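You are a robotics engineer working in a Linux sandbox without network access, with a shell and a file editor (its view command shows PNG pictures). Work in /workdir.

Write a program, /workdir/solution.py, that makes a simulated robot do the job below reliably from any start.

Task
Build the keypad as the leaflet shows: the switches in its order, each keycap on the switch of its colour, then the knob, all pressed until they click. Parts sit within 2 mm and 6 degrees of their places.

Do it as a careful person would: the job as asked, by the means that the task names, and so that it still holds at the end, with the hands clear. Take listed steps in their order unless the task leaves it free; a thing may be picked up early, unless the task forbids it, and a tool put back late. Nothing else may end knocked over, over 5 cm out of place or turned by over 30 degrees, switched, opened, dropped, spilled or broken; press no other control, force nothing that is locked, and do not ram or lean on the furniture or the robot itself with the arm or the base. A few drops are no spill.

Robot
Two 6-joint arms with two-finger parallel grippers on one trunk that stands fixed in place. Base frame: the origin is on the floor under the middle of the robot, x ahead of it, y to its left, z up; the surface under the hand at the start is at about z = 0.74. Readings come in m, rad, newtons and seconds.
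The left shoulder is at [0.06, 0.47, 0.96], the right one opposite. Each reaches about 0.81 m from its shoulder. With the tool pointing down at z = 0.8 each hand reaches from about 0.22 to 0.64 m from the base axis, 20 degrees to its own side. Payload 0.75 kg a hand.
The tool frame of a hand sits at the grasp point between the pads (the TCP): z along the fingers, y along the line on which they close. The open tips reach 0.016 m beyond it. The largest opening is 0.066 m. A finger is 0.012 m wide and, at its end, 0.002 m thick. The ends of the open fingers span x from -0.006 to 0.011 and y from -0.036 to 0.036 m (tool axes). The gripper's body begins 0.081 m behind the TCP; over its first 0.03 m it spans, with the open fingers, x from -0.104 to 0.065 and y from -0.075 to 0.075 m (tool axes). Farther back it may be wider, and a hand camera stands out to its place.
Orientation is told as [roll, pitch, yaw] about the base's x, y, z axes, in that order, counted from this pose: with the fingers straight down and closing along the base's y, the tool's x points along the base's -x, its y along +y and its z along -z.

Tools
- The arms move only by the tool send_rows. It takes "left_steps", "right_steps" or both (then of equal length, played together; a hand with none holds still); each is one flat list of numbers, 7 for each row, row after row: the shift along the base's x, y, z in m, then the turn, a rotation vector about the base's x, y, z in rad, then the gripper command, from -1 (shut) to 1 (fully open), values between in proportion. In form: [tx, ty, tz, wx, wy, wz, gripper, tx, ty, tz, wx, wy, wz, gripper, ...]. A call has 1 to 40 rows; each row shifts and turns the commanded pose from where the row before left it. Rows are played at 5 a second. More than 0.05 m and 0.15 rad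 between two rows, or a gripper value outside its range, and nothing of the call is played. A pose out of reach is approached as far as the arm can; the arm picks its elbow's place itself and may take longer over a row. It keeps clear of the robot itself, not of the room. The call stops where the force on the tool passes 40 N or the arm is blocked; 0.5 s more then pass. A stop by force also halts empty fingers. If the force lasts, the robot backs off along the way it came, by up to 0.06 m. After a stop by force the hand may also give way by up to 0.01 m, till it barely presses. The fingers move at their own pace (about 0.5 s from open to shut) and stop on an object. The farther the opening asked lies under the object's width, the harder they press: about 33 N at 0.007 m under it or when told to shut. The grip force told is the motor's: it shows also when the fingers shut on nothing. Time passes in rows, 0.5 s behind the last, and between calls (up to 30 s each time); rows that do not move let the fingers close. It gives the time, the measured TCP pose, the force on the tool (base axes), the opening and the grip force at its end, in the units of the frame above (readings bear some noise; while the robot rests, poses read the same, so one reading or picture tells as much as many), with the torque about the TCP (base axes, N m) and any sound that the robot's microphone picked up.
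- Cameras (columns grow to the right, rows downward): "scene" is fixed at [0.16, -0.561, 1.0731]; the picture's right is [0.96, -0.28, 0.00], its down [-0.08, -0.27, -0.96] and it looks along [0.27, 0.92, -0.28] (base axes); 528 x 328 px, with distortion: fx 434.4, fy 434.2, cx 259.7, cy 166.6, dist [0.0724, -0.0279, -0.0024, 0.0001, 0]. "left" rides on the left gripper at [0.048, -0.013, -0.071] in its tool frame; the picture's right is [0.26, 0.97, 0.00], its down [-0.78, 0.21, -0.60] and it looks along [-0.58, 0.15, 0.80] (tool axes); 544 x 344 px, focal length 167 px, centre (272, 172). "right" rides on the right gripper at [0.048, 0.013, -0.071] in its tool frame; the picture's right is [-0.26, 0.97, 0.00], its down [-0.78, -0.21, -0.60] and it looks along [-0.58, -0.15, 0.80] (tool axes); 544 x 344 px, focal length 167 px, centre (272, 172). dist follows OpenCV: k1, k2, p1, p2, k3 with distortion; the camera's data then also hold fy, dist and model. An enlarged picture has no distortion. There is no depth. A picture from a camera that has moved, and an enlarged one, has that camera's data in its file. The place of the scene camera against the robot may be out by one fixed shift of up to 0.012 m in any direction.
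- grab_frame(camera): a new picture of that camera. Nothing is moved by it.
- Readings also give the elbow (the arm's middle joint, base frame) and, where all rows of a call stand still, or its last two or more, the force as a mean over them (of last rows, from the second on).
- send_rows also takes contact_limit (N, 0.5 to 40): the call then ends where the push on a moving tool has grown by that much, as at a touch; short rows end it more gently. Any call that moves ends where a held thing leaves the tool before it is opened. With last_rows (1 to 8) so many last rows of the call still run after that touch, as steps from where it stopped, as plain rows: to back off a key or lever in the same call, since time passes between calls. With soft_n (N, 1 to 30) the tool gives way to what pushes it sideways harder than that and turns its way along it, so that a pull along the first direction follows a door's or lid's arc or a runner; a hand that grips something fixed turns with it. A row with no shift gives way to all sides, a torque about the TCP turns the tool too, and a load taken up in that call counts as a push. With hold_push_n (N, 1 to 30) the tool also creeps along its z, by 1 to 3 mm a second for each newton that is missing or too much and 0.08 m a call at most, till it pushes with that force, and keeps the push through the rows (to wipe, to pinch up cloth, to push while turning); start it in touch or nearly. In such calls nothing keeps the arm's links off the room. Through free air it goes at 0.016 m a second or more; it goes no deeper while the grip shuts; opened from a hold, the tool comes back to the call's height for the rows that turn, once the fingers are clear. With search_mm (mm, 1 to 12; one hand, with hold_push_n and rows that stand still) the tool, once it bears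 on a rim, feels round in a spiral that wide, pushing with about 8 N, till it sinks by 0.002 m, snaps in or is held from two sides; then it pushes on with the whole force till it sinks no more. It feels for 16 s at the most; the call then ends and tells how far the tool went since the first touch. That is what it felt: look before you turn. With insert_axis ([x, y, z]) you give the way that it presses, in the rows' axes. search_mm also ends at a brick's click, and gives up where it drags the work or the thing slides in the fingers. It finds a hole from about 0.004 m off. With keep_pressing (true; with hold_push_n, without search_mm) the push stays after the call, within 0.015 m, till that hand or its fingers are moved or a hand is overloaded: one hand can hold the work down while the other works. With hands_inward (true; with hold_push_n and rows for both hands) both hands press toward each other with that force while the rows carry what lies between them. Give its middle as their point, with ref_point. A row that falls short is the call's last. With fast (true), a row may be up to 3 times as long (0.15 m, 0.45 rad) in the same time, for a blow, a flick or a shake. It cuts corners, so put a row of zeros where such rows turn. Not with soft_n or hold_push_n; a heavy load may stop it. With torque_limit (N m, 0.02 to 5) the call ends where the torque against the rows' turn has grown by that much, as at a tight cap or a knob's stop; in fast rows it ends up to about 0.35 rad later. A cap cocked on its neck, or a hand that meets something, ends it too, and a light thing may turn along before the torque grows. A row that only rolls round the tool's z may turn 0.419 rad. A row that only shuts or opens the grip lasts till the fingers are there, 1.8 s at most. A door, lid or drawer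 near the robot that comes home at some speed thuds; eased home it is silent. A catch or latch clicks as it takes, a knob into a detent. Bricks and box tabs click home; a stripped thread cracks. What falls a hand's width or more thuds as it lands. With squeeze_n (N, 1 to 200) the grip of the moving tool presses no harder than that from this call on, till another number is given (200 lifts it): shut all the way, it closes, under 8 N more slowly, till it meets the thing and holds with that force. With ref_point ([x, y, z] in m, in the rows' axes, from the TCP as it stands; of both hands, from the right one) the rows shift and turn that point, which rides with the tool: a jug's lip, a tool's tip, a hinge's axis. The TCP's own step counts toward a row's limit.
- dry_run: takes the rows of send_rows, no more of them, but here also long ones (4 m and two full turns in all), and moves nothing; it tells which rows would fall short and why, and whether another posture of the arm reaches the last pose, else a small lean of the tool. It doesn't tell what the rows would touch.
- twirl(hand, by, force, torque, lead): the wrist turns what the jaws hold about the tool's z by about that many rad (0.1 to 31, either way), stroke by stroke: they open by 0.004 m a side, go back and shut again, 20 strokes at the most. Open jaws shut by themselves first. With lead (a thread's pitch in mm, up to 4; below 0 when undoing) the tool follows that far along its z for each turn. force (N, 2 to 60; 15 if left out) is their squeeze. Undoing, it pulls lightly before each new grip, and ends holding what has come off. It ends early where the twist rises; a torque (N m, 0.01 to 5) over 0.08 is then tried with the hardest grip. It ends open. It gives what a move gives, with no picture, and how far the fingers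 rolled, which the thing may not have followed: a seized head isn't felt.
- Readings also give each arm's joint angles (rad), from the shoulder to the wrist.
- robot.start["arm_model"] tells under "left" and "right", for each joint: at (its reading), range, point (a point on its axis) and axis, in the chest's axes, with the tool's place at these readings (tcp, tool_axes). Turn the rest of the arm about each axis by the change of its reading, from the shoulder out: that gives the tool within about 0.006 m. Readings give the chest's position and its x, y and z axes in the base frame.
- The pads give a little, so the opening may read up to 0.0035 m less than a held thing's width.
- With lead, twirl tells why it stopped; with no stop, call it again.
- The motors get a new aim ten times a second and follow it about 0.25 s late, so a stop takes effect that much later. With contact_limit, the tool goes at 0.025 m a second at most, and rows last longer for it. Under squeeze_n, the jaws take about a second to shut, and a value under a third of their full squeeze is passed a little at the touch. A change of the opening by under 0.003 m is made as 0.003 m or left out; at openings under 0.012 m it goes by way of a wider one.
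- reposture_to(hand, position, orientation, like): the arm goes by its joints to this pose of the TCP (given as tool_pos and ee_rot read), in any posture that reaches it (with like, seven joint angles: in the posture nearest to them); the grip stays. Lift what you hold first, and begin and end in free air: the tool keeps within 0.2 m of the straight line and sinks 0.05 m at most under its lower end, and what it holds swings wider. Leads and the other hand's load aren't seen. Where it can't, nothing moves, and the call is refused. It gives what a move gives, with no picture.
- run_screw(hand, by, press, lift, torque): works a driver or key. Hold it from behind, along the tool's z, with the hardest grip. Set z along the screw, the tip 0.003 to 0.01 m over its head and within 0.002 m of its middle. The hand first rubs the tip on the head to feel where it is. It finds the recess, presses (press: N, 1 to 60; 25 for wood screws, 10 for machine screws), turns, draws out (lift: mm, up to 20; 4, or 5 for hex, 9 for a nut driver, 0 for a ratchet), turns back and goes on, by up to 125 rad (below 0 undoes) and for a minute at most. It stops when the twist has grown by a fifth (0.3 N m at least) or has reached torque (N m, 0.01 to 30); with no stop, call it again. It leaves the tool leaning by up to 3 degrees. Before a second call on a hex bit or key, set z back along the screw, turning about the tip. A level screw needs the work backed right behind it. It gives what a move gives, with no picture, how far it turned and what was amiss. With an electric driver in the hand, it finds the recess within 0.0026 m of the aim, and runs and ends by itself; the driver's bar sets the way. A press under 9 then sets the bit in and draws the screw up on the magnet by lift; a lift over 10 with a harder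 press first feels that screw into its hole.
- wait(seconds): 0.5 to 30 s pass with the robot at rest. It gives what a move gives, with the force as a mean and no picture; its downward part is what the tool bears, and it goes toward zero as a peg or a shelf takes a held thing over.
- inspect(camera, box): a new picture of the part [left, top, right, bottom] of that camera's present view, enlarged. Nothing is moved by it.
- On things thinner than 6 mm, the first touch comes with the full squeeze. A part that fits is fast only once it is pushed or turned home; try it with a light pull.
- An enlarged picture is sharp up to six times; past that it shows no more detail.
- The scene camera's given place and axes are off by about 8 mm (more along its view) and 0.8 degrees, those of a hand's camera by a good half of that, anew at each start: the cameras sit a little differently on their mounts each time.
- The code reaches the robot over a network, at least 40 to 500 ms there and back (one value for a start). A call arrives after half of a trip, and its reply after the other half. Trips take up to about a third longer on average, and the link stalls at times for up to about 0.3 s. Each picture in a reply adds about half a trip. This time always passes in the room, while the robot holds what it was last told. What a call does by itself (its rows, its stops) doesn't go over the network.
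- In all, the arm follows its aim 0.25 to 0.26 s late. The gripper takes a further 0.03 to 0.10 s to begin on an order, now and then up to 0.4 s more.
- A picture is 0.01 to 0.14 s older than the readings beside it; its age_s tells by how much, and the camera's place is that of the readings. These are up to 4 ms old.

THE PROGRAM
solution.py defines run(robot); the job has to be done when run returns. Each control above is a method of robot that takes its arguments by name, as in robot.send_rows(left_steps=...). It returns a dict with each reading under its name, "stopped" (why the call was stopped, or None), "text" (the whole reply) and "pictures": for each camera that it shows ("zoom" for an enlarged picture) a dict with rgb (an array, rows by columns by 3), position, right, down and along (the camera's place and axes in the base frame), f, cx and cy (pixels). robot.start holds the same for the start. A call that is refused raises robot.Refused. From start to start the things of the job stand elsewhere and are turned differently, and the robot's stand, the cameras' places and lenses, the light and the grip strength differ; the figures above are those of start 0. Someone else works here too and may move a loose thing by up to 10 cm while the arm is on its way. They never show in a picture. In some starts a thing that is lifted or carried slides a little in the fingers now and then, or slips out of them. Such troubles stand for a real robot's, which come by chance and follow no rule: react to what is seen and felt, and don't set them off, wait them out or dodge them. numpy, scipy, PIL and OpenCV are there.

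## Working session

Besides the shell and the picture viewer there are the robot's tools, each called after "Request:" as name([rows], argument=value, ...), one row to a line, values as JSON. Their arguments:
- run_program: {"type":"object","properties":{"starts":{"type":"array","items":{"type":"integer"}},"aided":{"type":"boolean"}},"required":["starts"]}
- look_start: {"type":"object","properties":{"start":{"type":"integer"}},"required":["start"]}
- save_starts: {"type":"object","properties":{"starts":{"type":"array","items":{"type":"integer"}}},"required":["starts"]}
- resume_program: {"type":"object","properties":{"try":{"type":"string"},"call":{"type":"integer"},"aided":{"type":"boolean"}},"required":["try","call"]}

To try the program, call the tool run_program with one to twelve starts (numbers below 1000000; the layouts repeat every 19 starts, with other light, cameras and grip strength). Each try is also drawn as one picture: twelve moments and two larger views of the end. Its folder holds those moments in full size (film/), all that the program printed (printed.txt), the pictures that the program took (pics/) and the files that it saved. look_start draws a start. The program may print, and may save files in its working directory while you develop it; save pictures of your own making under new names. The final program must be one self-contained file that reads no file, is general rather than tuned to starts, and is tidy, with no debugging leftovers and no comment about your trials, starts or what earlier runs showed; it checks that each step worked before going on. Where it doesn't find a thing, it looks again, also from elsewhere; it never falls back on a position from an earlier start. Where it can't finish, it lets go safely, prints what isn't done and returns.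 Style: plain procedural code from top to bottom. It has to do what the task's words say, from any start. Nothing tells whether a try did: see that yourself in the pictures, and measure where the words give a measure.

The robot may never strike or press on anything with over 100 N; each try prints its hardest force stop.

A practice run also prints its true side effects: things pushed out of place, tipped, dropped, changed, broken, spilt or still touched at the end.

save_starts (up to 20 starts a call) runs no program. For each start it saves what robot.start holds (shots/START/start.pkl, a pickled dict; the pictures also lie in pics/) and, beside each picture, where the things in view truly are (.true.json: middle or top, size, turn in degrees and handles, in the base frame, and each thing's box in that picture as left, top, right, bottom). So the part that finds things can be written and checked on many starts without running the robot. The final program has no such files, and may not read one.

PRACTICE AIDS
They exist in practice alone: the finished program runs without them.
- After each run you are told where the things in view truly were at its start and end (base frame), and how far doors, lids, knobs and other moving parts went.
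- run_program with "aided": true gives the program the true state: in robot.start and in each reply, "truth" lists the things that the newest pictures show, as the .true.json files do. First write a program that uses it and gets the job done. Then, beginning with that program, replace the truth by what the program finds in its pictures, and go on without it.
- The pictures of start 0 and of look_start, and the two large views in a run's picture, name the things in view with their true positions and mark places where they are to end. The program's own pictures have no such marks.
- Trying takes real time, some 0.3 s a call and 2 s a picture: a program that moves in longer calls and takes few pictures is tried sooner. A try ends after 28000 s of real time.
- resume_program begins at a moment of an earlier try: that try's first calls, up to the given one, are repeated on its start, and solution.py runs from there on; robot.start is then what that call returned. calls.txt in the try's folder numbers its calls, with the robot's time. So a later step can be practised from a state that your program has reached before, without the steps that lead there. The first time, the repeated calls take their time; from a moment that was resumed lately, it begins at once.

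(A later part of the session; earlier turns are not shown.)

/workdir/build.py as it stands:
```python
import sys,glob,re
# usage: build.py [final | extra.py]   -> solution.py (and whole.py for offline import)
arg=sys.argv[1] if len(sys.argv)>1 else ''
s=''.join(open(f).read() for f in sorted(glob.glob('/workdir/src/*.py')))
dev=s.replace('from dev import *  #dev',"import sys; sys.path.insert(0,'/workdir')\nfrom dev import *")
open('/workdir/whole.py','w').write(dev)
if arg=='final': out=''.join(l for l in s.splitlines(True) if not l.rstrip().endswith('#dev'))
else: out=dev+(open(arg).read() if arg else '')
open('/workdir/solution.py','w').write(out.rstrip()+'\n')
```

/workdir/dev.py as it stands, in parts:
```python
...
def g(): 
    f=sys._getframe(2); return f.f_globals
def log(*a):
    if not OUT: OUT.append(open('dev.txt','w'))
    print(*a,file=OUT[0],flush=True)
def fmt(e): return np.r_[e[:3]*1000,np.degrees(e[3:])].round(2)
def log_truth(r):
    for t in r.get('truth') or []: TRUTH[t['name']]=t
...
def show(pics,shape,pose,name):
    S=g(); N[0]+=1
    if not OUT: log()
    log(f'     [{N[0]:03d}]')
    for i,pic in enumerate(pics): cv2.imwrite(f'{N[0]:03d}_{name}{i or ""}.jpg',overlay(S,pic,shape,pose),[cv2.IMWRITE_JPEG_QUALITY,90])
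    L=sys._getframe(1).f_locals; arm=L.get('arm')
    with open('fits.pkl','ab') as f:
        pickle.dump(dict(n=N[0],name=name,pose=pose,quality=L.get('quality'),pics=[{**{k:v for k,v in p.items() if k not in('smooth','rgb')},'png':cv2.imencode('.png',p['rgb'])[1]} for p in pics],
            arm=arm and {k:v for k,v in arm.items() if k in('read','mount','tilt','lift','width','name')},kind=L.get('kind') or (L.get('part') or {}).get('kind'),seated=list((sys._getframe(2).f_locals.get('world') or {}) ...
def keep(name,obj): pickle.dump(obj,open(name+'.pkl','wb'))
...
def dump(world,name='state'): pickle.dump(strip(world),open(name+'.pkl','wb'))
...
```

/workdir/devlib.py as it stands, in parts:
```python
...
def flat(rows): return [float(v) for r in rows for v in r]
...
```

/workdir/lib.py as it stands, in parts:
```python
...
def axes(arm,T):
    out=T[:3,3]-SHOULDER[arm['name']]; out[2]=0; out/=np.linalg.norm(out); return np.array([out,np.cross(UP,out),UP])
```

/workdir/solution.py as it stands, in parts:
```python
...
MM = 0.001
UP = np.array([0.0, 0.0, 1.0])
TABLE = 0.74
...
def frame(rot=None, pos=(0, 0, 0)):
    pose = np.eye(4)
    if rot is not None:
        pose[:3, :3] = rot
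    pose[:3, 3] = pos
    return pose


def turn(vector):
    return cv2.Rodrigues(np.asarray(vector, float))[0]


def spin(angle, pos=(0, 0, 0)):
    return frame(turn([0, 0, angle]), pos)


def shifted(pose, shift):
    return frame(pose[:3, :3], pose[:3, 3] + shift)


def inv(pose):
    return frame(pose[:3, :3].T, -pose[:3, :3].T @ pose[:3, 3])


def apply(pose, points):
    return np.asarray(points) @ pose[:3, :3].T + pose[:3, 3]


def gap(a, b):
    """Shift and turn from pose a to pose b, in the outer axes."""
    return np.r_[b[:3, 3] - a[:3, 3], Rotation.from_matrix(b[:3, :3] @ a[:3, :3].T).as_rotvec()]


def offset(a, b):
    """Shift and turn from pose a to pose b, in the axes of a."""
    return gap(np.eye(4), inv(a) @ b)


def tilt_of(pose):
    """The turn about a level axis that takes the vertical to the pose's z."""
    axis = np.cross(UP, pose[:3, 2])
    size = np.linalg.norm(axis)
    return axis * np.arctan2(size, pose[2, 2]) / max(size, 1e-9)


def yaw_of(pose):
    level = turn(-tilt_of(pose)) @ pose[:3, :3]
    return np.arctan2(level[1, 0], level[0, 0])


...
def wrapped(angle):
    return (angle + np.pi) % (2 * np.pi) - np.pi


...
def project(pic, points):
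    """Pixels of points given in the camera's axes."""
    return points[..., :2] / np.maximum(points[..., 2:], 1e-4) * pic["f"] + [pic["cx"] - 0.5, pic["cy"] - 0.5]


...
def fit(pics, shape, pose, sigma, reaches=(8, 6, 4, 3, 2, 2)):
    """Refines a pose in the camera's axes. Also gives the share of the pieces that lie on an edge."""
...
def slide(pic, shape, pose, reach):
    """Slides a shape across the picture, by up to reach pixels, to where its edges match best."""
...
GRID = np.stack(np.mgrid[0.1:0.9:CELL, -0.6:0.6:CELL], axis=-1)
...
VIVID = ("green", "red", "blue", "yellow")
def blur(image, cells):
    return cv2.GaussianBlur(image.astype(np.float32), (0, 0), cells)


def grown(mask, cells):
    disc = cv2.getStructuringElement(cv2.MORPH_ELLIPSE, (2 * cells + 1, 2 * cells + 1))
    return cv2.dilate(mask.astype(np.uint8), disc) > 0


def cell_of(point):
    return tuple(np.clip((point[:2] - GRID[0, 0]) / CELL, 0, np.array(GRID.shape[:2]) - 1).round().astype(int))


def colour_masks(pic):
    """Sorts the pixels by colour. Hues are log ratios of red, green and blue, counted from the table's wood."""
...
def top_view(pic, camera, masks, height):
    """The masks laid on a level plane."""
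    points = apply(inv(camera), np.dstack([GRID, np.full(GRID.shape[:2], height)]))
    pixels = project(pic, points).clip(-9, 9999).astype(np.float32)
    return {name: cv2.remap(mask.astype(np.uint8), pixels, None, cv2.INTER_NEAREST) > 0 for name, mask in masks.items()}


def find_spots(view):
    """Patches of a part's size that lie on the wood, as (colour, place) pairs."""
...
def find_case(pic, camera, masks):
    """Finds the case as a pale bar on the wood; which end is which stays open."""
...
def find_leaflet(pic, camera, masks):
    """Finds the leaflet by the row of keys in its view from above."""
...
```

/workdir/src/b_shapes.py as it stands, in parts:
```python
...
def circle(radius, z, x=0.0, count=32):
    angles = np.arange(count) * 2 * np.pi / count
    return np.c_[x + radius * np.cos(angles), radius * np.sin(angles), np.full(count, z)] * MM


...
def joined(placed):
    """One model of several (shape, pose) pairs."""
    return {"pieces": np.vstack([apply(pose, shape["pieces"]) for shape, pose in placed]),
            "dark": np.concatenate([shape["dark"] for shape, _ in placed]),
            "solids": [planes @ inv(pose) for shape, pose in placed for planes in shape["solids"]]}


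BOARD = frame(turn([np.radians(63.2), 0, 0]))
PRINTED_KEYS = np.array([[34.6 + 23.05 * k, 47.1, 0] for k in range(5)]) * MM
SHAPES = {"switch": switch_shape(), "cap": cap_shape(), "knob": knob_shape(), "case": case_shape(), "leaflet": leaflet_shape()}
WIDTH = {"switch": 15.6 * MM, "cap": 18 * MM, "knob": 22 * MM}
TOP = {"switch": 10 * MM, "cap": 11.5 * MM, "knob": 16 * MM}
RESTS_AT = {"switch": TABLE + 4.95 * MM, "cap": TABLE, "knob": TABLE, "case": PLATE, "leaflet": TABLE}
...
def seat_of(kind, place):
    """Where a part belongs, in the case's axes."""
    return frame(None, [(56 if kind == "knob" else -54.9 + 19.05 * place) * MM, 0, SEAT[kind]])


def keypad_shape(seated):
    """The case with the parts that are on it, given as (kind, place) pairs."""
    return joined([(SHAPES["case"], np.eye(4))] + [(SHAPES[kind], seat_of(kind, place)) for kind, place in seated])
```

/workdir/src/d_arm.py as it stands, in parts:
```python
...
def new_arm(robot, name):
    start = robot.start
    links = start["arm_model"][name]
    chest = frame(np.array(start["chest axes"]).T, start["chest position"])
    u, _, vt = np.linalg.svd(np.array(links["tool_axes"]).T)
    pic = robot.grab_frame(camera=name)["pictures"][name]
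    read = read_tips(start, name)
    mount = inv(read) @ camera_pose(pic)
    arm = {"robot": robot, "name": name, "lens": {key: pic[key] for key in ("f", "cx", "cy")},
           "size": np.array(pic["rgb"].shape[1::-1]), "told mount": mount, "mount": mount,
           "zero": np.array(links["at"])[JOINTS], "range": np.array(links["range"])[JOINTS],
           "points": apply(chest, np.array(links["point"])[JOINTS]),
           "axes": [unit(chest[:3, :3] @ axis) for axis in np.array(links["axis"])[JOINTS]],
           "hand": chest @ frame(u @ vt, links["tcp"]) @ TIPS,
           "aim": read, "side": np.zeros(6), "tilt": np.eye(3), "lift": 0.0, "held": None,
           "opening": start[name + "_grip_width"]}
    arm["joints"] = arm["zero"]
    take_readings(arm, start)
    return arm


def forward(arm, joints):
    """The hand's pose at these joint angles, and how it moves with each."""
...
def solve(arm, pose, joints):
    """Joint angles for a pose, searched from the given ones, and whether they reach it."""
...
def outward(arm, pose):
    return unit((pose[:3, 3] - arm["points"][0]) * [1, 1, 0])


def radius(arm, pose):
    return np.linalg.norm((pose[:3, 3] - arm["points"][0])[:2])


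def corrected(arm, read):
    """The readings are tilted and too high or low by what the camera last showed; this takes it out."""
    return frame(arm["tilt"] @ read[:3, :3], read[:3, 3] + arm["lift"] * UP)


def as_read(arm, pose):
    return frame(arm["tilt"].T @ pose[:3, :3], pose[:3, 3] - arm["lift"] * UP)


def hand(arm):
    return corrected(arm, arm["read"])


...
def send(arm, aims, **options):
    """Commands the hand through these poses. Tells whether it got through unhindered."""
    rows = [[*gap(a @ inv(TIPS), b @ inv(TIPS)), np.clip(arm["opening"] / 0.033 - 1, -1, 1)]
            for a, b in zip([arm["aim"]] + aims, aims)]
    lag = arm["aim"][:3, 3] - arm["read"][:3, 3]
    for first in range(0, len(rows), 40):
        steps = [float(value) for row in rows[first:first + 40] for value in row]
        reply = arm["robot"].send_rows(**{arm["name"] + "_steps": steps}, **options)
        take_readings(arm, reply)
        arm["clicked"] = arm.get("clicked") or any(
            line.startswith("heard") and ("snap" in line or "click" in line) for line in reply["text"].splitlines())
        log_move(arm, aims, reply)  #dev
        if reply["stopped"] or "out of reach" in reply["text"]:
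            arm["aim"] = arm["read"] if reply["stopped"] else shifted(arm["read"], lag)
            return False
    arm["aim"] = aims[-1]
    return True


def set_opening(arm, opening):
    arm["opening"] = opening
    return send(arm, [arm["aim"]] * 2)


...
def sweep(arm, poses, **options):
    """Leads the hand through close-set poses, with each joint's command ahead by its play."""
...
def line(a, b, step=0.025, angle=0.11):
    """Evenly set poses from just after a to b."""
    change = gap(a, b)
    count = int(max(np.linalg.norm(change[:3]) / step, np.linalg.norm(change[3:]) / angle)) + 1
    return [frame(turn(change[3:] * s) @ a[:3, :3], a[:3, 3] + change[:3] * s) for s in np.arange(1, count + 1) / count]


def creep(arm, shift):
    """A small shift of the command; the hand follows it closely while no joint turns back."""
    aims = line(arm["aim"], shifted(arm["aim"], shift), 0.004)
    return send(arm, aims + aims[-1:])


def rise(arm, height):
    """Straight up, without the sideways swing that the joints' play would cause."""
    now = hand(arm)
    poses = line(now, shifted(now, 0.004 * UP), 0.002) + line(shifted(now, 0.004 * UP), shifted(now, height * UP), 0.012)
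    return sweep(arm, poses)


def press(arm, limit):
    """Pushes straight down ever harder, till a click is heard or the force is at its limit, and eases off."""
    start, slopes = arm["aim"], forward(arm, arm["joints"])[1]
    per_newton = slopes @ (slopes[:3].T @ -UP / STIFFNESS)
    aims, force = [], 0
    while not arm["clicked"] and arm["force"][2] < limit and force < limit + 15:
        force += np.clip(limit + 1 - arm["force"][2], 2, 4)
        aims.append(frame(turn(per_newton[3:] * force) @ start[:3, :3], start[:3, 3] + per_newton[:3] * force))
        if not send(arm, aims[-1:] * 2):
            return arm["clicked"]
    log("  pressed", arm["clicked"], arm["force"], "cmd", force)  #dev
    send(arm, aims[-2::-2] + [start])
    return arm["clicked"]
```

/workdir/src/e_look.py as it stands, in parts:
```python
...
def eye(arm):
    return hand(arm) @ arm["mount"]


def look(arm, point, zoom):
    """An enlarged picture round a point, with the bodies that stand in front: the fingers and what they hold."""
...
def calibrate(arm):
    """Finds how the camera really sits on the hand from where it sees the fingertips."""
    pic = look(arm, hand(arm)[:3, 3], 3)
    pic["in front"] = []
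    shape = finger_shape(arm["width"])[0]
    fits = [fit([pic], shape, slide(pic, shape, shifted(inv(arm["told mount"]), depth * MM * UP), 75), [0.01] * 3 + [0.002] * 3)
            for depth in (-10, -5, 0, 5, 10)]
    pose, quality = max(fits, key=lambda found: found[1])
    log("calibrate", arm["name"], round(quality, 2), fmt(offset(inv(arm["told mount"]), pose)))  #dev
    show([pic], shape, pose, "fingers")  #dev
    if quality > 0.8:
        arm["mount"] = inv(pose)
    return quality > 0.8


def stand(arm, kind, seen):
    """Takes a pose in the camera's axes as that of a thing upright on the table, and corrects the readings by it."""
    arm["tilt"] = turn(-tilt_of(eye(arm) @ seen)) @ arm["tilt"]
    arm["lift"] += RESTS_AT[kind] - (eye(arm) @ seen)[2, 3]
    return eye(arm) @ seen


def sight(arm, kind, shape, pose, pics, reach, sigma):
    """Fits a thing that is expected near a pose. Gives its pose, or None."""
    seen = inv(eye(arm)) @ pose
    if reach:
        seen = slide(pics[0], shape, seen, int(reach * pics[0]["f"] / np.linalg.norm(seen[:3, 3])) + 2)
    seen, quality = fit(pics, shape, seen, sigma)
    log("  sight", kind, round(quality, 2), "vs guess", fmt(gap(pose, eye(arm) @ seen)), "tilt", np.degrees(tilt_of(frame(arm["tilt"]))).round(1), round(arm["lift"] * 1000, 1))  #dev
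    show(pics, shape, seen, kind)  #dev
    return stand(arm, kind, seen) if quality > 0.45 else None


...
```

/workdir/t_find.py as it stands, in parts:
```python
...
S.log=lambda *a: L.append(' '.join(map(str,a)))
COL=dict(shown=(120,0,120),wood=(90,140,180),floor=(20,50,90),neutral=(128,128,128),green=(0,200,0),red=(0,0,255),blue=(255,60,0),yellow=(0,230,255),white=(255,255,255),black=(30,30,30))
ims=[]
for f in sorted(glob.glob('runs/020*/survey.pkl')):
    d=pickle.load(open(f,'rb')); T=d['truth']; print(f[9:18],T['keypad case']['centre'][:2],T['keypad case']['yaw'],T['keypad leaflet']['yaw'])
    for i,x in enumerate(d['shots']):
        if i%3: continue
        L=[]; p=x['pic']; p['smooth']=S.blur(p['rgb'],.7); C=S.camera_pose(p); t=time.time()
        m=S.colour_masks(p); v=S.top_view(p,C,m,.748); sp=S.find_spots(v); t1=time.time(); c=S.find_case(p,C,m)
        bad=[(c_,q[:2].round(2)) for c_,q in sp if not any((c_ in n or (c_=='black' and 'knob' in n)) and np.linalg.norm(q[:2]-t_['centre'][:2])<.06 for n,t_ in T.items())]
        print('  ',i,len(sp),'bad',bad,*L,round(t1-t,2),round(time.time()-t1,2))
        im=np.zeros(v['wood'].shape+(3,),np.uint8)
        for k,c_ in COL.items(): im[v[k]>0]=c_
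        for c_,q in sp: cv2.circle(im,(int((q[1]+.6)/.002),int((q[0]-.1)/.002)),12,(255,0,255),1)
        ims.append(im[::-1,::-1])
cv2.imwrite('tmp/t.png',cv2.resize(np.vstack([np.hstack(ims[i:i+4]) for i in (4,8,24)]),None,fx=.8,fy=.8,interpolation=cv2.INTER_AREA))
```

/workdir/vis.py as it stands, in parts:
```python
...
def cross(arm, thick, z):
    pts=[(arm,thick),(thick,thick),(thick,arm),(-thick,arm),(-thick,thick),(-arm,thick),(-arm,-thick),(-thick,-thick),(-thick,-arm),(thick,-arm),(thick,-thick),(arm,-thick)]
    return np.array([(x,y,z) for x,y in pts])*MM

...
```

View /workdir/tmp/t.png

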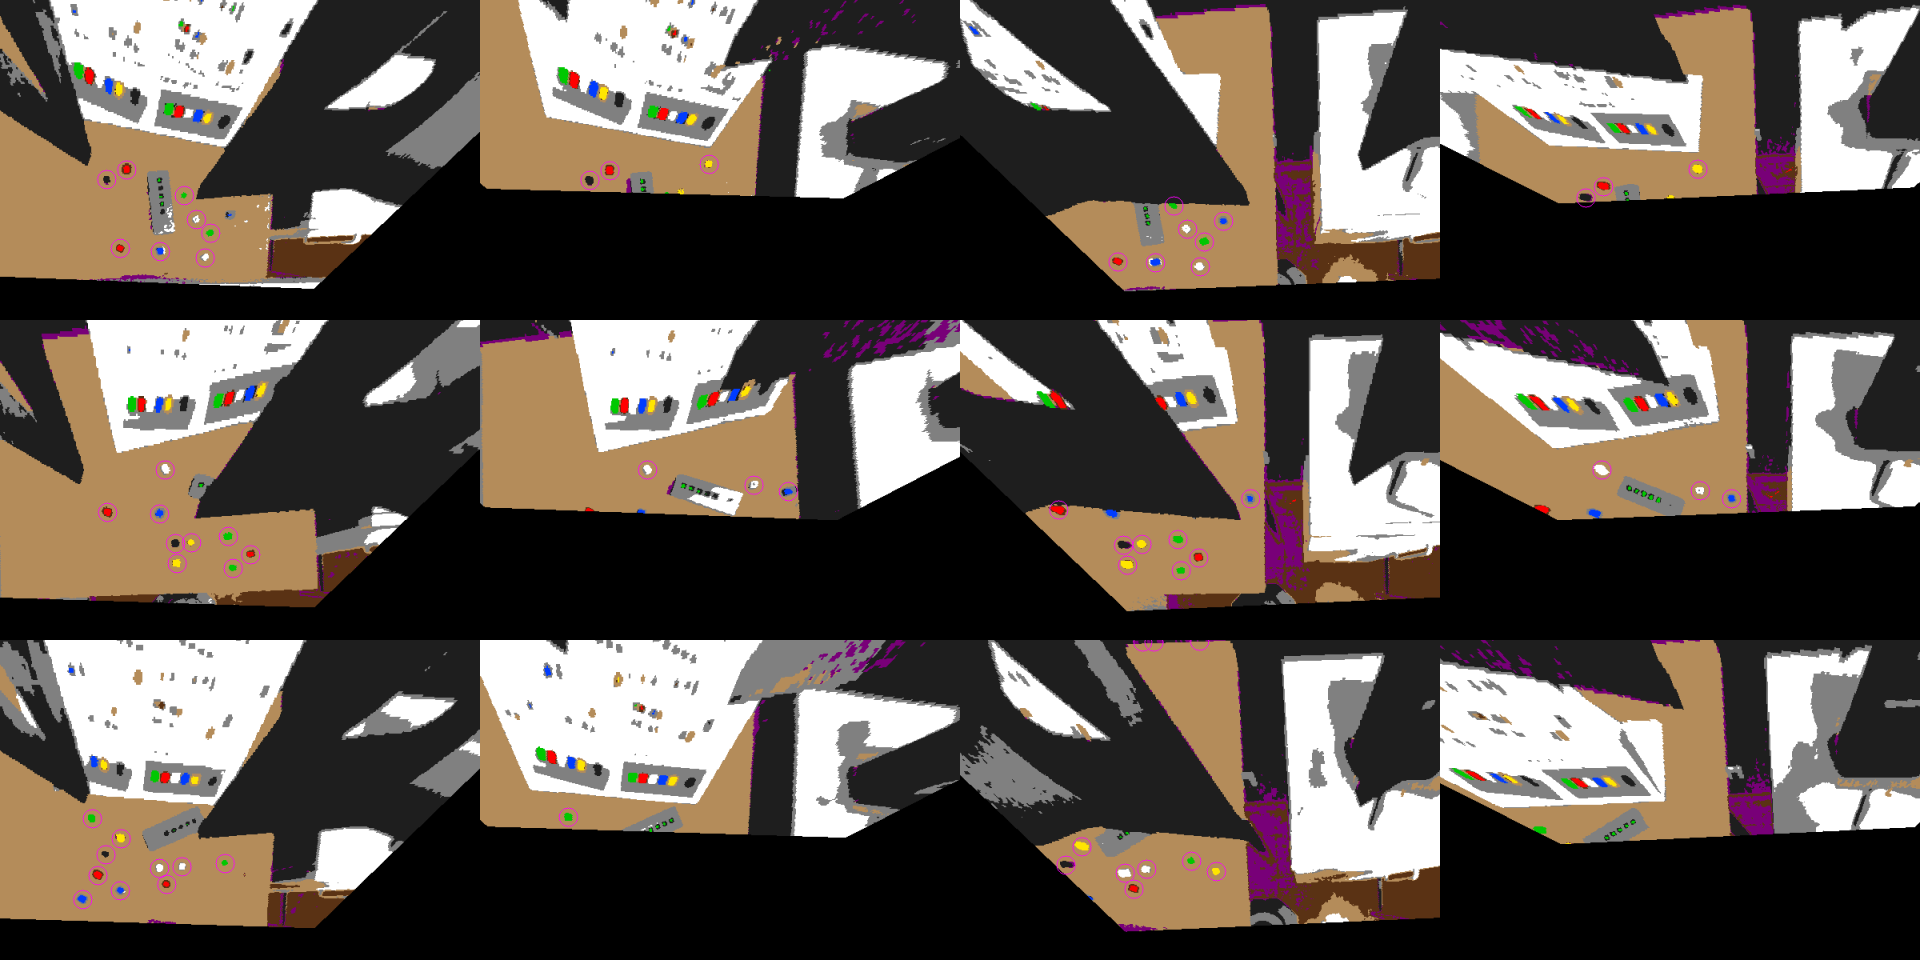

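```bash
cd /workdir && cat > src/g_plan.py <<'EOF'


# ---------------------------------------------------------------- reach, room and routes

TRAVEL = TABLE + 0.065
BODY = np.array([[90, 0, 128, 40], [-52, 15, 97, 24], [-52, -15, 97, 24], [0, 60, 112, 36], [0, -60, 112, 36],
                 [0, 0, 125, 50], [0, 0, 190, 56]]) * MM
LEANS = (0, 0.13, -0.13, 0.26, -0.26, 0.39, -0.39, 0.52, -0.52, 0.65, 0.78)
GRIP_HEIGHT = {"switch": -1 * MM, "cap": 1 * MM, "knob": 5 * MM}


def hand_balls(opening):
    """The hand as balls (middle and radius); those of its body include a margin."""
    fingers = [[x, side * (opening / 2 / MM + 2 + 0.43 * z), z, 0] for z in (0, 6, 12, 20, 30, 45, 70)
               for side in (-1, 1) for x in (-5 - 0.2 * z, 0, 5 + 0.34 * z)]
    return np.vstack([BODY, np.array(fingers) * MM])


def box_distance(points, low, high):
    beyond = np.maximum(np.array(low) - points, points - np.array(high))
    return np.linalg.norm(beyond.clip(min=0), axis=1) + beyond.max(axis=1).clip(max=0)


def clearance(world, pose, balls):
    """The least distance from the hand to table, trunk, leaflet, case and all parts but the one at its tips."""
    points = apply(pose, balls[:, :3])
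    distances = [np.where(balls[:, 3] > 0, points[:, 2] - TABLE, 1), box_distance(points, (-1, -0.6, 0), (0.16, 0.6, 0.87))]
    if world["leaflet"] is not None:
        distances.append(box_distance(apply(inv(world["leaflet"] @ BOARD), points), (-0.22, -0.1, -0.2), (0.22, 0.3, 0.005)))
    if world["case"] is not None:
        local = apply(inv(world["case"]), points)
        distances += [box_distance(local, (-0.076, -0.028, -1), (0.076, 0.024, 0)),
                      box_distance(local, (-0.064, -0.01, -1), (0.067, 0.01, 0.019))]
    for _, place in world["spots"]:
        if np.linalg.norm((place - pose[:3, 3])[:2]) > 0.016:
            distances.append(np.maximum(np.linalg.norm((points - place)[:, :2], axis=1) - 0.012, points[:, 2] - TABLE - 0.016))
    return (np.min(distances, axis=0) - balls[:, 3]).min()


def stretch(arm, pose):
    """The distance from shoulder to wrist."""
    return np.linalg.norm(apply(as_read(arm, pose) @ inv(arm["hand"]), arm["points"][4]) - arm["points"][1])


def posture(arm, pose):
    """Joint angles for a pose, with the elbow up and the wrist well bent; None where there are none."""
    if stretch(arm, pose) > 0.592:
        return None
    joints = arm["zero"].copy()
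    joints[0] += np.cross(outward(arm, arm["hand"]), outward(arm, pose)) @ arm["axes"][0]
    joints[5] += wrapped(yaw_of(pose) - yaw_of(forward(arm, joints)[0])) * arm["axes"][5][2]
    joints, reached = solve(arm, as_read(arm, pose), joints)
    joints = wrapped(joints)
    inside = ((joints > arm["range"][:, 0] + 0.05) & (joints < arm["range"][:, 1] - 0.05)).all()
    return joints if reached and inside and joints[4] > 0.3 else None


def effort(world, arm, pose, balls):
    """How awkward a pose is; infinite where it is out of reach or something is in the way."""
    room = clearance(world, pose, balls)
    joints = posture(arm, pose) if room > -0.006 and stretch(arm, pose) < 0.587 else None
    if joints is None or abs(joints[5]) > 2.9:
        return np.inf
    overhang = np.linalg.norm((apply(pose, BODY[0, :3]) - world["case"][:3, 3])[:2])
    return (np.linalg.norm(tilt_of(pose)) + 15 * max(0, stretch(arm, pose) - 0.568) + 50 * max(0, 0.008 - room)
            + 3 * max(0, overhang - 0.3) + 0.02 * abs(joints[5] - arm["joints"][5]) + 0.2 * max(0, 0.7 - joints[4]))


def route(arm, goal, height):
    """Poses up to a height, across by the joints' shortest way, and down to the goal; None where that is out of reach."""
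    start = hand(arm)
    first, last = (shifted(pose, max(0, height - pose[2, 3]) * UP) for pose in (start, goal))
    (a, reached), b = solve(arm, as_read(arm, first), arm["joints"]), posture(arm, last)
    if b is None or not reached:
        return None
    count = int((np.abs(b - a) / [0.06, 0.07, 0.11, 0.11, 0.11, 0.12]).max()) + 1
    across = []
    for share in np.arange(1, count + 1) / count:
        across.append(corrected(arm, forward(arm, a + (b - a) * share)[0]))
        across[-1][2, 3] = first[2, 3] + (last[2, 3] - first[2, 3]) * share
    return upward(start, first[2, 3] - start[2, 3]), across, line(last, goal)


def travel(world, arm, goal, lowest=TRAVEL):
    """Goes to a pose by the lowest route that is clear."""
    balls = hand_balls(arm["opening"] or arm["width"])
    for height in lowest + np.array([0, 0.03, 0.06, 0.1, 0.15, 0.24]):
        legs = route(arm, goal, height)
        if legs and min(clearance(world, pose, balls) for pose in legs[1]) > 0:
            log("  travel", arm["name"], round(height - TABLE, 3), [len(leg) for leg in legs])  #dev
            return sweep(arm, sum(legs, []))
    log("  NO ROUTE", arm["name"], goal[:3, 3])  #dev
    return False


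def grip_on(kind, lean):
    """The hand's pose in a part's axes. It leans about its closing line, a positive lean lowering the camera."""
    height = max(GRIP_HEIGHT[kind], TABLE - RESTS_AT[kind] + (1 + 5.1 * abs(np.sin(lean))) * MM)
    return frame(turn([0, -lean, 0]), [4 * MM * np.sin(lean), 0, height])


def easiest(world, arm, pose, turns, grip, balls):
    """Of a part's pose turned by equal steps, the one that is best held with this grip, after its effort."""
    poses = [pose @ spin(2 * np.pi * step / turns) for step in range(turns)]
    return min(((effort(world, arm, pose @ grip, balls), pose) for pose in poses), key=lambda option: option[0])


def plan_pick(world, arm, part, lean):
    turns = 12 if part["kind"] == "knob" else 4
    return easiest(world, arm, part["pose"], turns, grip_on(part["kind"], lean), hand_balls(WIDTH[part["kind"]] + SPARE))


def plan_seat(world, arm, kind, place, grip):
    """The fingers close across the row, for there is no room between the keys."""
    cost, pose = easiest(world, arm, world["case"] @ seat_of(kind, place), 12 if kind == "knob" else 2, grip, BODY)
    return cost, inv(world["case"]) @ pose


def plan_aside(world, arm, part):
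    """A pose for the held part on free wood, well within the main arm's reach. It may stand tilted, to drop flat."""
    table = ~grown(~grown(world["table"], 4), 22)
    places = np.c_[GRID[::8, ::8][table[::8, ::8]], np.zeros(table[::8, ::8].sum())] + RESTS_AT[part["kind"]] * UP
    reach = np.linalg.norm((places - world["main"]["points"][0])[:, :2], axis=1)
    costs = np.linalg.norm((places - hand(arm)[:3, 3])[:, :2], axis=1) + 5 * (reach - 0.53).clip(min=0)
    grip, balls = inv(part["in hand"]), hand_balls(WIDTH[part["kind"]] + SPARE)
    room = np.array([[0, 0, 0, 0.028]])
    options = []
    for index in np.argsort(costs):
        above_place = frame(None, [*places[index, :2], TABLE + 0.03])
        others = [np.linalg.norm((place - places[index])[:2]) for _, place in world["spots"]]
        if min(others, default=1) > 0.045 and is_apart(world, places[index]):
            for tilt in (0, 0.2, 0.4):
                tip = frame(turn([0, np.sign(-grip[0, 2]) * tilt, 0]), [0, 0, WIDTH[part["kind"]] / 2 * np.sin(tilt)])
                cost, pose = easiest(world, arm, frame(None, places[index]), 12, tip @ grip, balls)
                options.append((cost + 1.3 * tilt + 3 * costs[index], pose @ tip))
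            if sum(np.isfinite(option[0]) for option in options) > 8 or len(options) > 150:
                break
    cost, pose = min(options, key=lambda option: option[0], default=(np.inf, None))
    return pose if np.isfinite(cost) else None


def is_apart(world, place):
    """Whether a place leaves the hand room from case, leaflet and trunk."""
    point = np.array([place])
    return (box_distance(apply(inv(world["case"]), point), (-0.076, -0.028, -1), (0.076, 0.024, 1))[0] > 0.04
            and box_distance(apply(inv(world["leaflet"]), point), (-0.21, 0, -1), (0.21, 0.2, 1))[0] > 0.07 and place[0] > 0.26)
EOF
python3 - <<'EOF'
p='/workdir/src/g_plan.py'; s=open(p).read()
s=s.replace('''    room = np.array([[0, 0, 0, 0.028]])\n''','').replace('''        above_place = frame(None, [*places[index, :2], TABLE + 0.03])\n''','')
s=s.replace('GRIP_HEIGHT = {','SPARE = 12 * MM\nGRIP_HEIGHT = {')
open(p,'w').write(s)
p='/workdir/src/d_arm.py'; s=open(p).read()
a=s.index('def rise(arm'); b=s.index('def press(arm')
s=s[:a]+'''def upward(pose, height):
    """Poses straight up, close-set at first, where the joints turn back."""
    near = shifted(pose, min(height, 0.004) * UP)
    return line(pose, near, 0.002) + line(near, shifted(pose, height * UP), 0.012) if height > 0 else []


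def rise(arm, height):
    return sweep(arm, upward(hand(arm), height))


def choose_slant(arm, goal, towards=UP):
    """Sets the way down to a goal: a little outward and sideways, so that no joint stops or turns back on it."""
    out = outward(arm, goal)
    across = np.cross(UP, out)
    arm["slant"] = 0.25 * out + np.copysign(0.25, across @ towards) * across - UP


def above(arm, goal, height):
    return shifted(goal, -height * arm["slant"])


def run_in(arm, goal, height):
    """Comes down the slant to a height over the goal, in the goal's attitude."""
    a, b = above(arm, goal, height + 0.012), above(arm, goal, height)
    return sweep(arm, line(hand(arm), a) + line(a, b, 0.005))


def creep_to(arm, goal, heights):
    return all(creep(arm, above(arm, goal, height)[:3, 3] - hand(arm)[:3, 3]) for height in heights)


def lower(arm, distance):
    """Creeps on down, by a distance at the most, till something holds the hand back or clicks."""
    start = arm["read"][2, 3]
    for asked in np.arange(0.0025, distance + 0.0025, 0.0025):
        if not creep(arm, arm["slant"] * [0.001, 0.001, 0.0025]) or arm["clicked"] or asked - (start - arm["read"][2, 3]) > 0.002:
            return True
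    return False


'''+s[b:]
s=s.replace('"held": None,','"held": None, "clicked": False,').replace('arm.get("clicked")','arm["clicked"]')
open(p,'w').write(s)

p='/workdir/src/e_look.py'; s=open(p).read()
s=s.replace('''    if quality > 0.8:
        arm["mount"] = inv(pose)
    return quality > 0.8
''','''    if quality > 0.8:
        arm["mount"] = inv(pose)
''')
a=s.index('def sight(arm')
s=s[:a]+'''def best_fit(arm, pics, guesses, reach, sigma):
    """Fits each (shape, pose) guess from up to reach away. Gives the best: its index, its pose as seen, its quality."""
    fits = []
    for shape, pose in guesses:
        seen = inv(eye(arm)) @ pose
        pixels = int(reach * pics[0]["f"] / np.linalg.norm(seen[:3, 3]))
        fits.append(fit(pics, shape, slide(pics[0], shape, seen, pixels) if pixels else seen, sigma))
    index = int(np.argmax([quality for _, quality in fits]))
    log("  fit", sys._getframe(1).f_code.co_name, np.round([q for _, q in fits], 2), "vs guess", fmt(gap(guesses[index][1], eye(arm) @ fits[index][0])), "tilt", np.degrees(tilt_of(frame(arm["tilt"]))).round(1), round(arm["lift"] * 1000, 1))  #dev
    show(pics, guesses[index][0], fits[index][0], sys._getframe(1).f_code.co_name)  #dev
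    return index, *fits[index]


def sight_part(arm, part, reach):
    """Renews the pose of a loose part, and tells whether it is still there."""
    pic = look(arm, apply(part["pose"], 0.004 * UP), 6)
    _, seen, quality = best_fit(arm, [pic], [(SHAPES[part["kind"]], part["pose"])], reach, [0.004] * 3 + [0.01, 0.01, 0.1])
    if quality > 0.45:
        part["pose"] = stand(arm, part["kind"], seen)
    return quality > 0.45


def sight_keypad(arm, world, seat, reach, extra=()):
    """Renews the pose of the case with all that sits on it, from a wide picture and a close one of the given seat."""
    centre = apply(world["case"], seat[:3, 3])
    pics = [look(arm, (centre + world["case"][:3, 3]) / 2, 1.7), look(arm, centre, 4)]
    sigma = [0.004] * 3 + [0.01, 0.01, 0.03] if reach else [0.001] * 3 + [0.002] * 3
    shape = keypad_shape(world["seated"] + list(extra))
    yaws = (0, -0.035, 0.035) if reach > 0.005 else (0,)
    guesses = [(shape, world["case"] @ seat @ spin(yaw) @ inv(seat)) for yaw in yaws]
    _, seen, quality = best_fit(arm, pics, guesses, reach, sigma)
    if quality > 0.4:
        world["case"] = stand(arm, "case", seen)
    return quality > 0.4


def sight_seated(arm, world, kind, seat):
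    """How far a part is from its seat, as shift and turn; None where it is not seen there."""
    pose = world["case"] @ seat
    pic = look(arm, apply(pose, 0.004 * UP), 6)
    _, seen, quality = best_fit(arm, [pic], [(SHAPES[kind], pose)], 0.004, [0.004] * 3 + [0.03] * 3)
    log("  seated", kind, fmt(offset(pose, eye(arm) @ seen)))  #dev
    return offset(pose, eye(arm) @ seen) if quality > 0.4 else None


def holding(arm):
    return arm["held"] is not None and arm["width"] > 0.55 * WIDTH[arm["held"]["kind"]]


def sight_held(arm):
    """Checks that the part is still between the fingers and measures how it sits there."""
    if not holding(arm):
        return False
    part = arm["held"]
    pic = look(arm, apply(hand(arm) @ part["in hand"], 0.004 * UP), 6)
    pic["in front"] = pic["in front"][:2]
    guesses = [(SHAPES[part["kind"]], hand(arm) @ part["in hand"])]
    _, seen, quality = best_fit(arm, [pic], guesses, 0.004, [0.003] * 3 + [0.01, 0.05, 0.01])
    log("  held", fmt(offset(np.eye(4), arm["mount"] @ seen)), "width", arm["width"])  #dev
    if quality > 0.4:
        part["in hand"] = arm["mount"] @ seen
    return quality > 0.4
'''
open(p,'w').write(s)
p='/workdir/src/b_shapes.py'; s=open(p).read()
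s=s.replace('''given as (kind, place) pairs."""
    return joined([(SHAPES["case"], np.eye(4))] + [(SHAPES[kind], seat_of(kind, place)) for kind, place in seated])''','''given as (kind, pose) pairs."""
    return joined([(SHAPES["case"], np.eye(4))] + [(SHAPES[kind], pose) for kind, pose in seated])''')
open(p,'w').write(s)
EOF
cat > src/h_search.py <<'EOF'


# ---------------------------------------------------------------- searching the table

def park(world, arm):
    side = np.sign(arm["points"][0, 1])
    goal = spin(0, [0.26, 0.32 * side, 1.05])
    return np.linalg.norm(gap(hand(arm), goal)) < 0.06 or travel(world, arm, goal, TRAVEL if world["order"] else 1.03)


def make_room(world, arm):
    return all(park(world, other) for other in world["arms"] if other is not arm)


def visit(world, arm, point):
    """Points the fingers at a place from a little way off, leaning as far as reach and room demand."""
    out = outward(arm, frame(None, point))
    poses = [spin(np.arctan2(out[1], out[0]) + yaw, point) @ frame(turn([0, -lean, 0])) @ frame(None, 0.15 * UP)
             for lean in (0, 0.2, 0.4, 0.6) for yaw in (0, 0.7, -0.7)]
    if not arm["held"]:
        arm["opening"] = 0.04 if arm["mount"] is arm["told mount"] else 0.066
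    for pose in poses:
        if stretch(arm, pose) < 0.575 and posture(arm, pose) is not None and clearance(world, pose, hand_balls(0.066)) > 0.02:
            if not (make_room(world, arm) and travel(world, arm, pose)):
                return False
            if arm["mount"] is arm["told mount"]:
                calibrate(arm)
            return True
    log("  NO VIEW", arm["name"], point)  #dev
    return False


def scan(world, arm, zoom=1.6):
    """Takes a wide picture of what the fingers point at, and renews what is known of the table there."""
    pic = look(arm, apply(hand(arm), -0.2 * UP), zoom)
    masks = colour_masks(pic)
    view = top_view(pic, eye(arm), masks, TABLE + 0.008)
    shown = blur(view["wood"], 10) > 0.6
    world["table"] |= view["wood"]
    fresh = find_spots(view)
    world["spots"] = fresh + [(colour, place) for colour, place in world["spots"] if not shown[cell_of(place)]
                              and not any(hue == colour and np.linalg.norm(place - new) < 0.03 for hue, new in fresh)]
    log_scan(arm, pic, view, fresh, world)  #dev
    return pic, eye(arm), masks


def read_leaflet(world, arm, guess):
    """Reads the order of the colours from the leaflet's view from above, starting at the end away from the knob."""
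    pic = look(arm, apply(guess @ BOARD, PRINTED_KEYS[3]), 3)
    guesses = [(SHAPES["leaflet"], guess)]
    _, seen, quality = best_fit(arm, [pic], guesses, 0.012, [0.02] * 3 + [0.03] * 3)
    masks, order = colour_masks(pic), []
    for key in PRINTED_KEYS:
        u, v = project(pic, apply(seen @ BOARD, np.vstack([circle(3, 0), circle(6, 0)]) + key)).round().astype(int).T
        shares = {name: masks[name][v.clip(0, len(pic["rgb"]) - 1), u.clip(0, pic["rgb"].shape[1] - 1)].mean() for name in VIVID + ("white",)}
        order += [name for name, share in shares.items() if share > 0.5]
    log("  leaflet", order)  #dev
    if quality > 0.6 and len(set(order)) == 5:
        world["leaflet"], world["order"] = stand(arm, "leaflet", seen), order
        log_leaflet(world)  #dev


def look_around(world, shift):
    """Scans the table with both hands from high up, reads the leaflet if need be, and gives where the case may be."""
    cases = []
    for arm in world["arms"]:
        side = np.sign(arm["points"][0, 1])
        if not arm["held"]:
            arm["opening"] = 0.066
        for pitch in np.array([0, 0.28, 0.56]) + 0.12 * shift:
            pose = spin(-0.3 * side, [0.27, (0.16 + 0.07 * shift) * side, 1.26]) @ frame(turn([0, -pitch, 0])) @ frame(None, -0.216 * UP)
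            if make_room(world, arm) and travel(world, arm, pose, TRAVEL if world["order"] else 1.03):
                scanned = scan(world, arm, 1.3)
                cases.append(find_case(*scanned))
                if not world["order"]:
                    score, guess = find_leaflet(*scanned)
                    if score > 0.3:
                        read_leaflet(world, arm, guess)
    return [pose for score, pose in sorted(cases, key=lambda found: -found[0])[:2] if score > 0.25]


def locate_case(world, near):
    """Looks for the whole keypad from above, round a place, with the arm that is nearer to it."""
    arm = world["main"] or min(world["arms"], key=lambda arm: radius(arm, near))
    for _ in range(3):
        if not visit(world, arm, near[:3, 3]):
            return False
        score, found = find_case(*scan(world, arm))
        if score < 0.2:
            return False
        if np.linalg.norm(gap(near, found)[:3]) < 0.03:
            shape = keypad_shape(world["seated"])
            guesses = [(shape, found @ spin(end + yaw)) for end in (0, np.pi) for yaw in (-0.03, 0.03)]
            _, seen, quality = best_fit(arm, [look(arm, found[:3, 3], 2.2)], guesses, 0.009, [0.01] * 3 + [0.04] * 3)
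            if quality > 0.55:
                world["case"], world["main"] = stand(arm, "case", seen), arm
                return True
        near = found
    return False


def find_keypad(world):
    """Finds the case where it was or else anywhere, and on the first call the leaflet too."""
    if world["case"] is not None and locate_case(world, world["case"]):
        return True
    for shift in range(3):
        places = look_around(world, shift)
        if world["order"] and any(locate_case(world, place) for place in places):
            return True
    return False


def identify(arm, colour, place):
    """Tells from a close picture what lies at a spot and how. Gives the part, or None."""
    options = [("knob", 0)] if colour == "black" else [(kind, yaw) for kind in ("switch", "cap") for yaw in np.arange(5) * np.pi / 10]
    guesses = [(SHAPES[kind], spin(yaw, [*place[:2], RESTS_AT[kind]])) for kind, yaw in options]
    index, seen, quality = best_fit(arm, [look(arm, place + 0.007 * UP, 6)], guesses, 0.005, [0.005] * 3 + [0.02, 0.02, 0.3])
    kind = options[index][0]
    if quality < 0.5 or abs((eye(arm) @ seen)[2, 3] - RESTS_AT[kind]) > 0.018:
        return None
    return {"kind": kind, "colour": colour, "pose": stand(arm, kind, seen)}


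def locate(world, kind, colour, second_choice):
    """Looks at one spot of the colour after another till it finds the part. Gives the arm that saw it, and the part."""
    for shift in range(3):
        visited = []
        for _ in range(6):
            places = [place for hue, place in world["spots"] if hue == colour
                      and np.linalg.norm(place - world["case"][:3, 3]) < 0.5
                      and all(np.linalg.norm(place - other) > 0.025 for other in visited)]
            if not places:
                break
            place = min(places, key=lambda place: np.linalg.norm(place - world["case"][:3, 3]))
            arm = sorted(world["arms"], key=lambda arm: max(radius(arm, frame(None, place)), 0.58) + 0.05 * (arm is not world["main"]))[second_choice]
            visited.append(place)
            if not visit(world, arm, place):
                continue
            scan(world, arm)
            for hue, spot in world["spots"]:
                if hue == colour and np.linalg.norm(spot - place) < 0.05:
                    visited.append(spot)
                    part = identify(arm, colour, spot)
                    if part and part["kind"] == kind and arm["mount"] is not arm["told mount"]:
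                        log_part(part)  #dev
                        return arm, part
        if shift < 2:
            look_around(world, shift + 1)
    return None, None
EOF
cat > src/i_job.py <<'EOF'


# ---------------------------------------------------------------- handling the parts

MEETS = {"switch": 5 * MM, "cap": 2.5 * MM, "knob": 11.5 * MM}
PROUD = {"switch": 1.3 * MM, "cap": 1.3 * MM, "knob": 9 * MM}
FIRM = 35


def pick(world, arm, part, grip):
    """Takes a part off the table, looking at it twice on the way down."""
    arm["opening"] = WIDTH[part["kind"]] + SPARE
    choose_slant(arm, part["pose"])
    if not (travel(world, arm, above(arm, part["pose"] @ grip, 0.062)) and run_in(arm, part["pose"] @ grip, 0.048)
            and sight_part(arm, part, 0.012)):
        return False
    for _ in range(3):
        if not (run_in(arm, part["pose"] @ grip, 0.018) and sight_part(arm, part, 0.003)):
            return False
        arrived = creep_to(arm, part["pose"] @ grip, (0.01, 0.005, 0))
        miss = offset(part["pose"] @ frame(None, grip[:3, 3]), hand(arm))
        log("  before grip", fmt(miss), arm["force"])  #dev
        if arrived and (np.abs(miss[:3]) < np.array([2.5, 4, 1.5]) * MM).all():
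            break
        rise(arm, 0.025)
    else:
        return False
    part["in hand"] = inv(grip) @ frame(None, -miss[:3] * [1, 0, 1])
    world["spots"] = [spot for spot in world["spots"] if np.linalg.norm((spot[1] - part["pose"][:3, 3])[:2]) > 0.016]
    arm["held"] = part
    set_opening(arm, 0)
    return holding(arm) and rise(arm, 0.03) and holding(arm)


def let_go(arm):
    arm["opening"] = WIDTH[arm["held"]["kind"]] + SPARE
    arm["held"] = None
    set_opening(arm, arm["opening"])
    rise(arm, 0.028)


def set_aside(world, arm):
    """Puts the held part down on a free spot. Where the fingers are empty, it notes where to search for the part."""
    part = arm["held"]
    pose = plan_aside(world, arm, part) if holding(arm) else None
    if pose is not None:
        goal = pose @ inv(part["in hand"])
        log("  aside", goal[:3, 3] * 1000, np.degrees(tilt_of(goal)), np.degrees(tilt_of(pose)))  #dev
        choose_slant(arm, goal)
        arm["clicked"] = False
        if travel(world, arm, above(arm, goal, 0.055)) and holding(arm) and run_in(arm, goal, 0.04):
            if run_in(arm, goal, 0.018) and holding(arm) and creep_to(arm, goal, (0.008,)):
                lower(arm, 0.02)
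    elif holding(arm):
        lower(arm, hand(arm)[2, 3] - TABLE)
    world["spots"].append((part["colour"], np.append(hand(arm)[:2, 3], TABLE)))
    let_go(arm)


def meeting_pose(world, part, seat):
    """The hand's pose at which the held part comes to its seat's rim."""
    return shifted(world["case"] @ seat @ inv(part["in hand"]), MEETS[part["kind"]] * UP)


def insert(world, arm, seat):
    """Brings the held part down onto its seat and presses. Tells whether it went in."""
    part = arm["held"]
    for _ in range(3):
        goal = meeting_pose(world, part, seat)
        if not (run_in(arm, goal, 0.015) and creep_to(arm, goal, (0.01, 0.005))
                and sight_keypad(arm, world, seat, 0) and sight_held(arm)):
            return False
        goal = meeting_pose(world, part, seat)
        miss = gap(hand(arm), above(arm, goal, hand(arm)[2, 3] - goal[2, 3]))
        log("  aim miss", fmt(miss))  #dev
        if np.linalg.norm(miss[:2]) < 1.3 * MM and np.linalg.norm(miss[3:]) < 0.025:
            break
    arm["clicked"] = False
    creep_to(arm, goal, (0,))
    log("  at rim", fmt(offset(world["case"] @ seat, hand(arm) @ part["in hand"])), arm["force"])  #dev
    lower(arm, MEETS[part["kind"]] + 0.003)
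    log("  lowered", fmt(offset(world["case"] @ seat, hand(arm) @ part["in hand"])), arm["force"])  #dev
    if not holding(arm):
        return False
    press(arm, 14 if part["kind"] == "switch" else FIRM)
    depth = offset(world["case"] @ seat, hand(arm) @ part["in hand"])
    log("  INSERT", part["kind"], arm["clicked"], fmt(depth))  #dev
    return arm["clicked"] or (part["kind"] == "switch" and depth[2] < 3.3 * MM)


def bring(world, arm, place):
    """Carries the held part to the keypad and tries till it is in. Gives its seat, or None."""
    part = arm["held"]
    for _ in range(6):
        cost, seat = plan_seat(world, arm, part["kind"], place, inv(part["in hand"]))
        if not (np.isfinite(cost) and holding(arm)):
            return None
        goal = meeting_pose(world, part, seat)
        choose_slant(arm, goal, -world["case"][:3, 0])
        if not (travel(world, arm, above(arm, goal, 0.042)) and holding(arm) and run_in(arm, goal, 0.028) and sight_held(arm)):
            continue
        if not sight_keypad(arm, world, seat, 0.008):
            if not find_keypad(world):
                return None
        elif insert(world, arm, seat):
            return seat
    return None


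def push_home(world, arm, kind, seat):
    """Presses on top of a part with the shut fingertips, in the attitude that the hand has."""
    goal = frame(hand(arm)[:3, :3], apply(world["case"] @ seat, (TOP[kind] + PROUD[kind] + MM) * UP))
    set_opening(arm, 0)
    arm["clicked"] = False
    if run_in(arm, goal, 0.014) and creep_to(arm, goal, (0.007, 0)):
        lower(arm, PROUD[kind] + 0.005)
        press(arm, FIRM)
    log("  PUSH", arm["clicked"], fmt(offset(world["case"] @ seat, hand(arm))))  #dev
    rise(arm, 0.018)
    set_opening(arm, WIDTH[kind] + SPARE)


def settle(world, arm, kind, seat):
    """Checks that a part that was let go sits on its seat, and pushes it home if it has not clicked yet."""
    for _ in range(4):
        lifted = shifted(seat, (0 if arm["clicked"] else PROUD[kind]) * UP)
        off = sight_seated(arm, world, kind, lifted) if sight_keypad(arm, world, seat, 0.004, [(kind, lifted)]) else None
        if arm["clicked"]:
            return True
        if off is None or np.linalg.norm(off[:2]) > 2.5 * MM:
            return False
        push_home(world, arm, kind, seat)
    return arm["clicked"]


def install(world, kind, colour, place):
    """Gets one part into its place. One that is too far for that is first brought nearer, by either arm."""
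    second_choice = False
    for _ in range(10):
        log("LOCATE", colour, kind)  #dev
        arm, part = locate(world, kind, colour, second_choice)
        if part is None:
            return False
        picks = {lean: plan_pick(world, arm, part, lean) for lean in LEANS}
        direct = {lean: picks[lean][0] + plan_seat(world, arm, kind, place, grip_on(kind, lean))[0]
                  for lean in LEANS if abs(lean) < 0.3 and arm is world["main"] and np.isfinite(picks[lean][0])}
        at_once = np.isfinite(min(direct.values(), default=np.inf))
        lean = min(direct, key=direct.get) if at_once else min(picks, key=lambda lean: picks[lean][0])
        cost, part["pose"] = picks[lean]
        log("PICK", arm["name"], "direct" if at_once else "relay", "lean", lean, "cost", round(cost, 2), round(direct.get(lean, 0), 2), "radius", round(radius(arm, part["pose"]), 3))  #dev
        second_choice = not np.isfinite(cost) and not second_choice
        if not np.isfinite(cost):
            continue
        picked = pick(world, arm, part, grip_on(kind, lean))
        seat = bring(world, arm, place) if picked and at_once else None
        if seat is not None:
            let_go(arm)
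            if settle(world, arm, kind, seat):
                world["seated"].append((kind, seat_of(kind, place)))
                return True
        elif arm["held"]:
            log("ASIDE", picked, holding(arm))  #dev
            set_aside(world, arm)
    return False


def run(robot):
    arms = [new_arm(robot, name) for name in ("left", "right")]
    world = {"arms": arms, "main": None, "case": None, "leaflet": None, "order": None, "seated": [], "spots": [],
             "table": np.zeros(GRID.shape[:2], bool)}
    log_truth(robot.start)  #dev
    if find_keypad(world):
        steps = [(kind, colour, place) for kind in ("switch", "cap") for place, colour in enumerate(world["order"])]
        steps.append(("knob", "black", 0))
        while steps and install(world, *steps[0]):
            steps.pop(0)
            log("DONE", len(world["seated"]))  #dev
        print("Not done: " + ", ".join(f"{colour} {kind}" for kind, colour, _ in steps) if steps else "The keypad is built.")
    else:
        print("Nothing is done: the leaflet or the case was not found.")
    for arm in sorted(arms, key=lambda arm: hand(arm)[2, 3]):
        park(world, arm)
EOF
python3 - <<'EOF'
p='/workdir/dev.py'; s=open(p).read()
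s=s.replace("'keep']","'keep','log_scan','log_leaflet','log_part']")
s=s.replace("""kind=L.get('kind') or (L.get('part') or {}).get('kind'),seated=list((sys._getframe(2).f_locals.get('world') or {}).get('seated',[]))),f)""",
"""kind=U.get('kind') or (U.get('part') or {}).get('kind') or (U['options'][L['index']][0] if 'options' in U else None),colour=U.get('colour') or (U.get('part') or {}).get('colour'),guess=L.get('guesses') and S['inv'](S['eye'](arm))@L['guesses'][L['index']][1],seated=list((U.get('world') or {}).get('seated',[]))+list(U.get('extra',[]))),f)""")
s=s.replace("arm=L.get('arm')","arm=L.get('arm'); U=sys._getframe(2).f_locals").replace("quality=L.get('quality')","quality=L['fits'][L['index']][1] if 'index' in L else L.get('quality')")
s+='''
COL=dict(shown=(120,0,120),wood=(90,140,180),floor=(20,50,90),neutral=(128,128,128),green=(0,200,0),red=(0,0,255),blue=(255,60,0),yellow=(0,230,255),white=(255,255,255),black=(30,30,30))
def log_scan(arm,pic,view,fresh,world):
    S=g(); N[0]+=1
    log(f'  scan [{N[0]:03d}]',arm['name'],' '.join(f'{c}({p[0]*1000:.0f},{p[1]*1000:.0f})' for c,p in fresh),'| all',len(world['spots']))
    im=np.zeros(view['wood'].shape+(3,),np.uint8)
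    for k,c in COL.items(): im[view[k]>0]=c
    for c,q in fresh: cv2.circle(im,S['cell_of'](q)[::-1],12,(255,0,255),1)
    cv2.imwrite(f'{N[0]:03d}_scan.jpg',np.vstack([pic['rgb'][:,:,::-1],cv2.resize(im[::-1,::-1],(544,362))]))
    with open('fits.pkl','ab') as f:
        pickle.dump(dict(n=N[0],name='scan',eye=S['eye'](arm),kind=None,case=world['case'],leaflet=world['leaflet'],seated=list(world['seated']),pics=[{**{k:v for k,v in pic.items() if k not in('smooth','rgb')},'png':cv2.imencode('.png',pic['rgb'])[1]}]),f)
def log_leaflet(world):
    S=g(); P=world['leaflet']; log('  LEAFLET centre',S['apply'](P,[0,.0965,0])[:2]*1000,round(np.degrees(S['yaw_of'](P)),1))
def log_part(part):
    S=g(); P=part['pose']; log('  PART',part['colour'],part['kind'],P[:2,3]*1000,round(np.degrees(S['yaw_of'](P))%90))
'''
open(p,'w').write(s)
EOF
python3 build.py && python3 -c "import whole" && wc -l solution.py
```

```text
1185 solution.py
```

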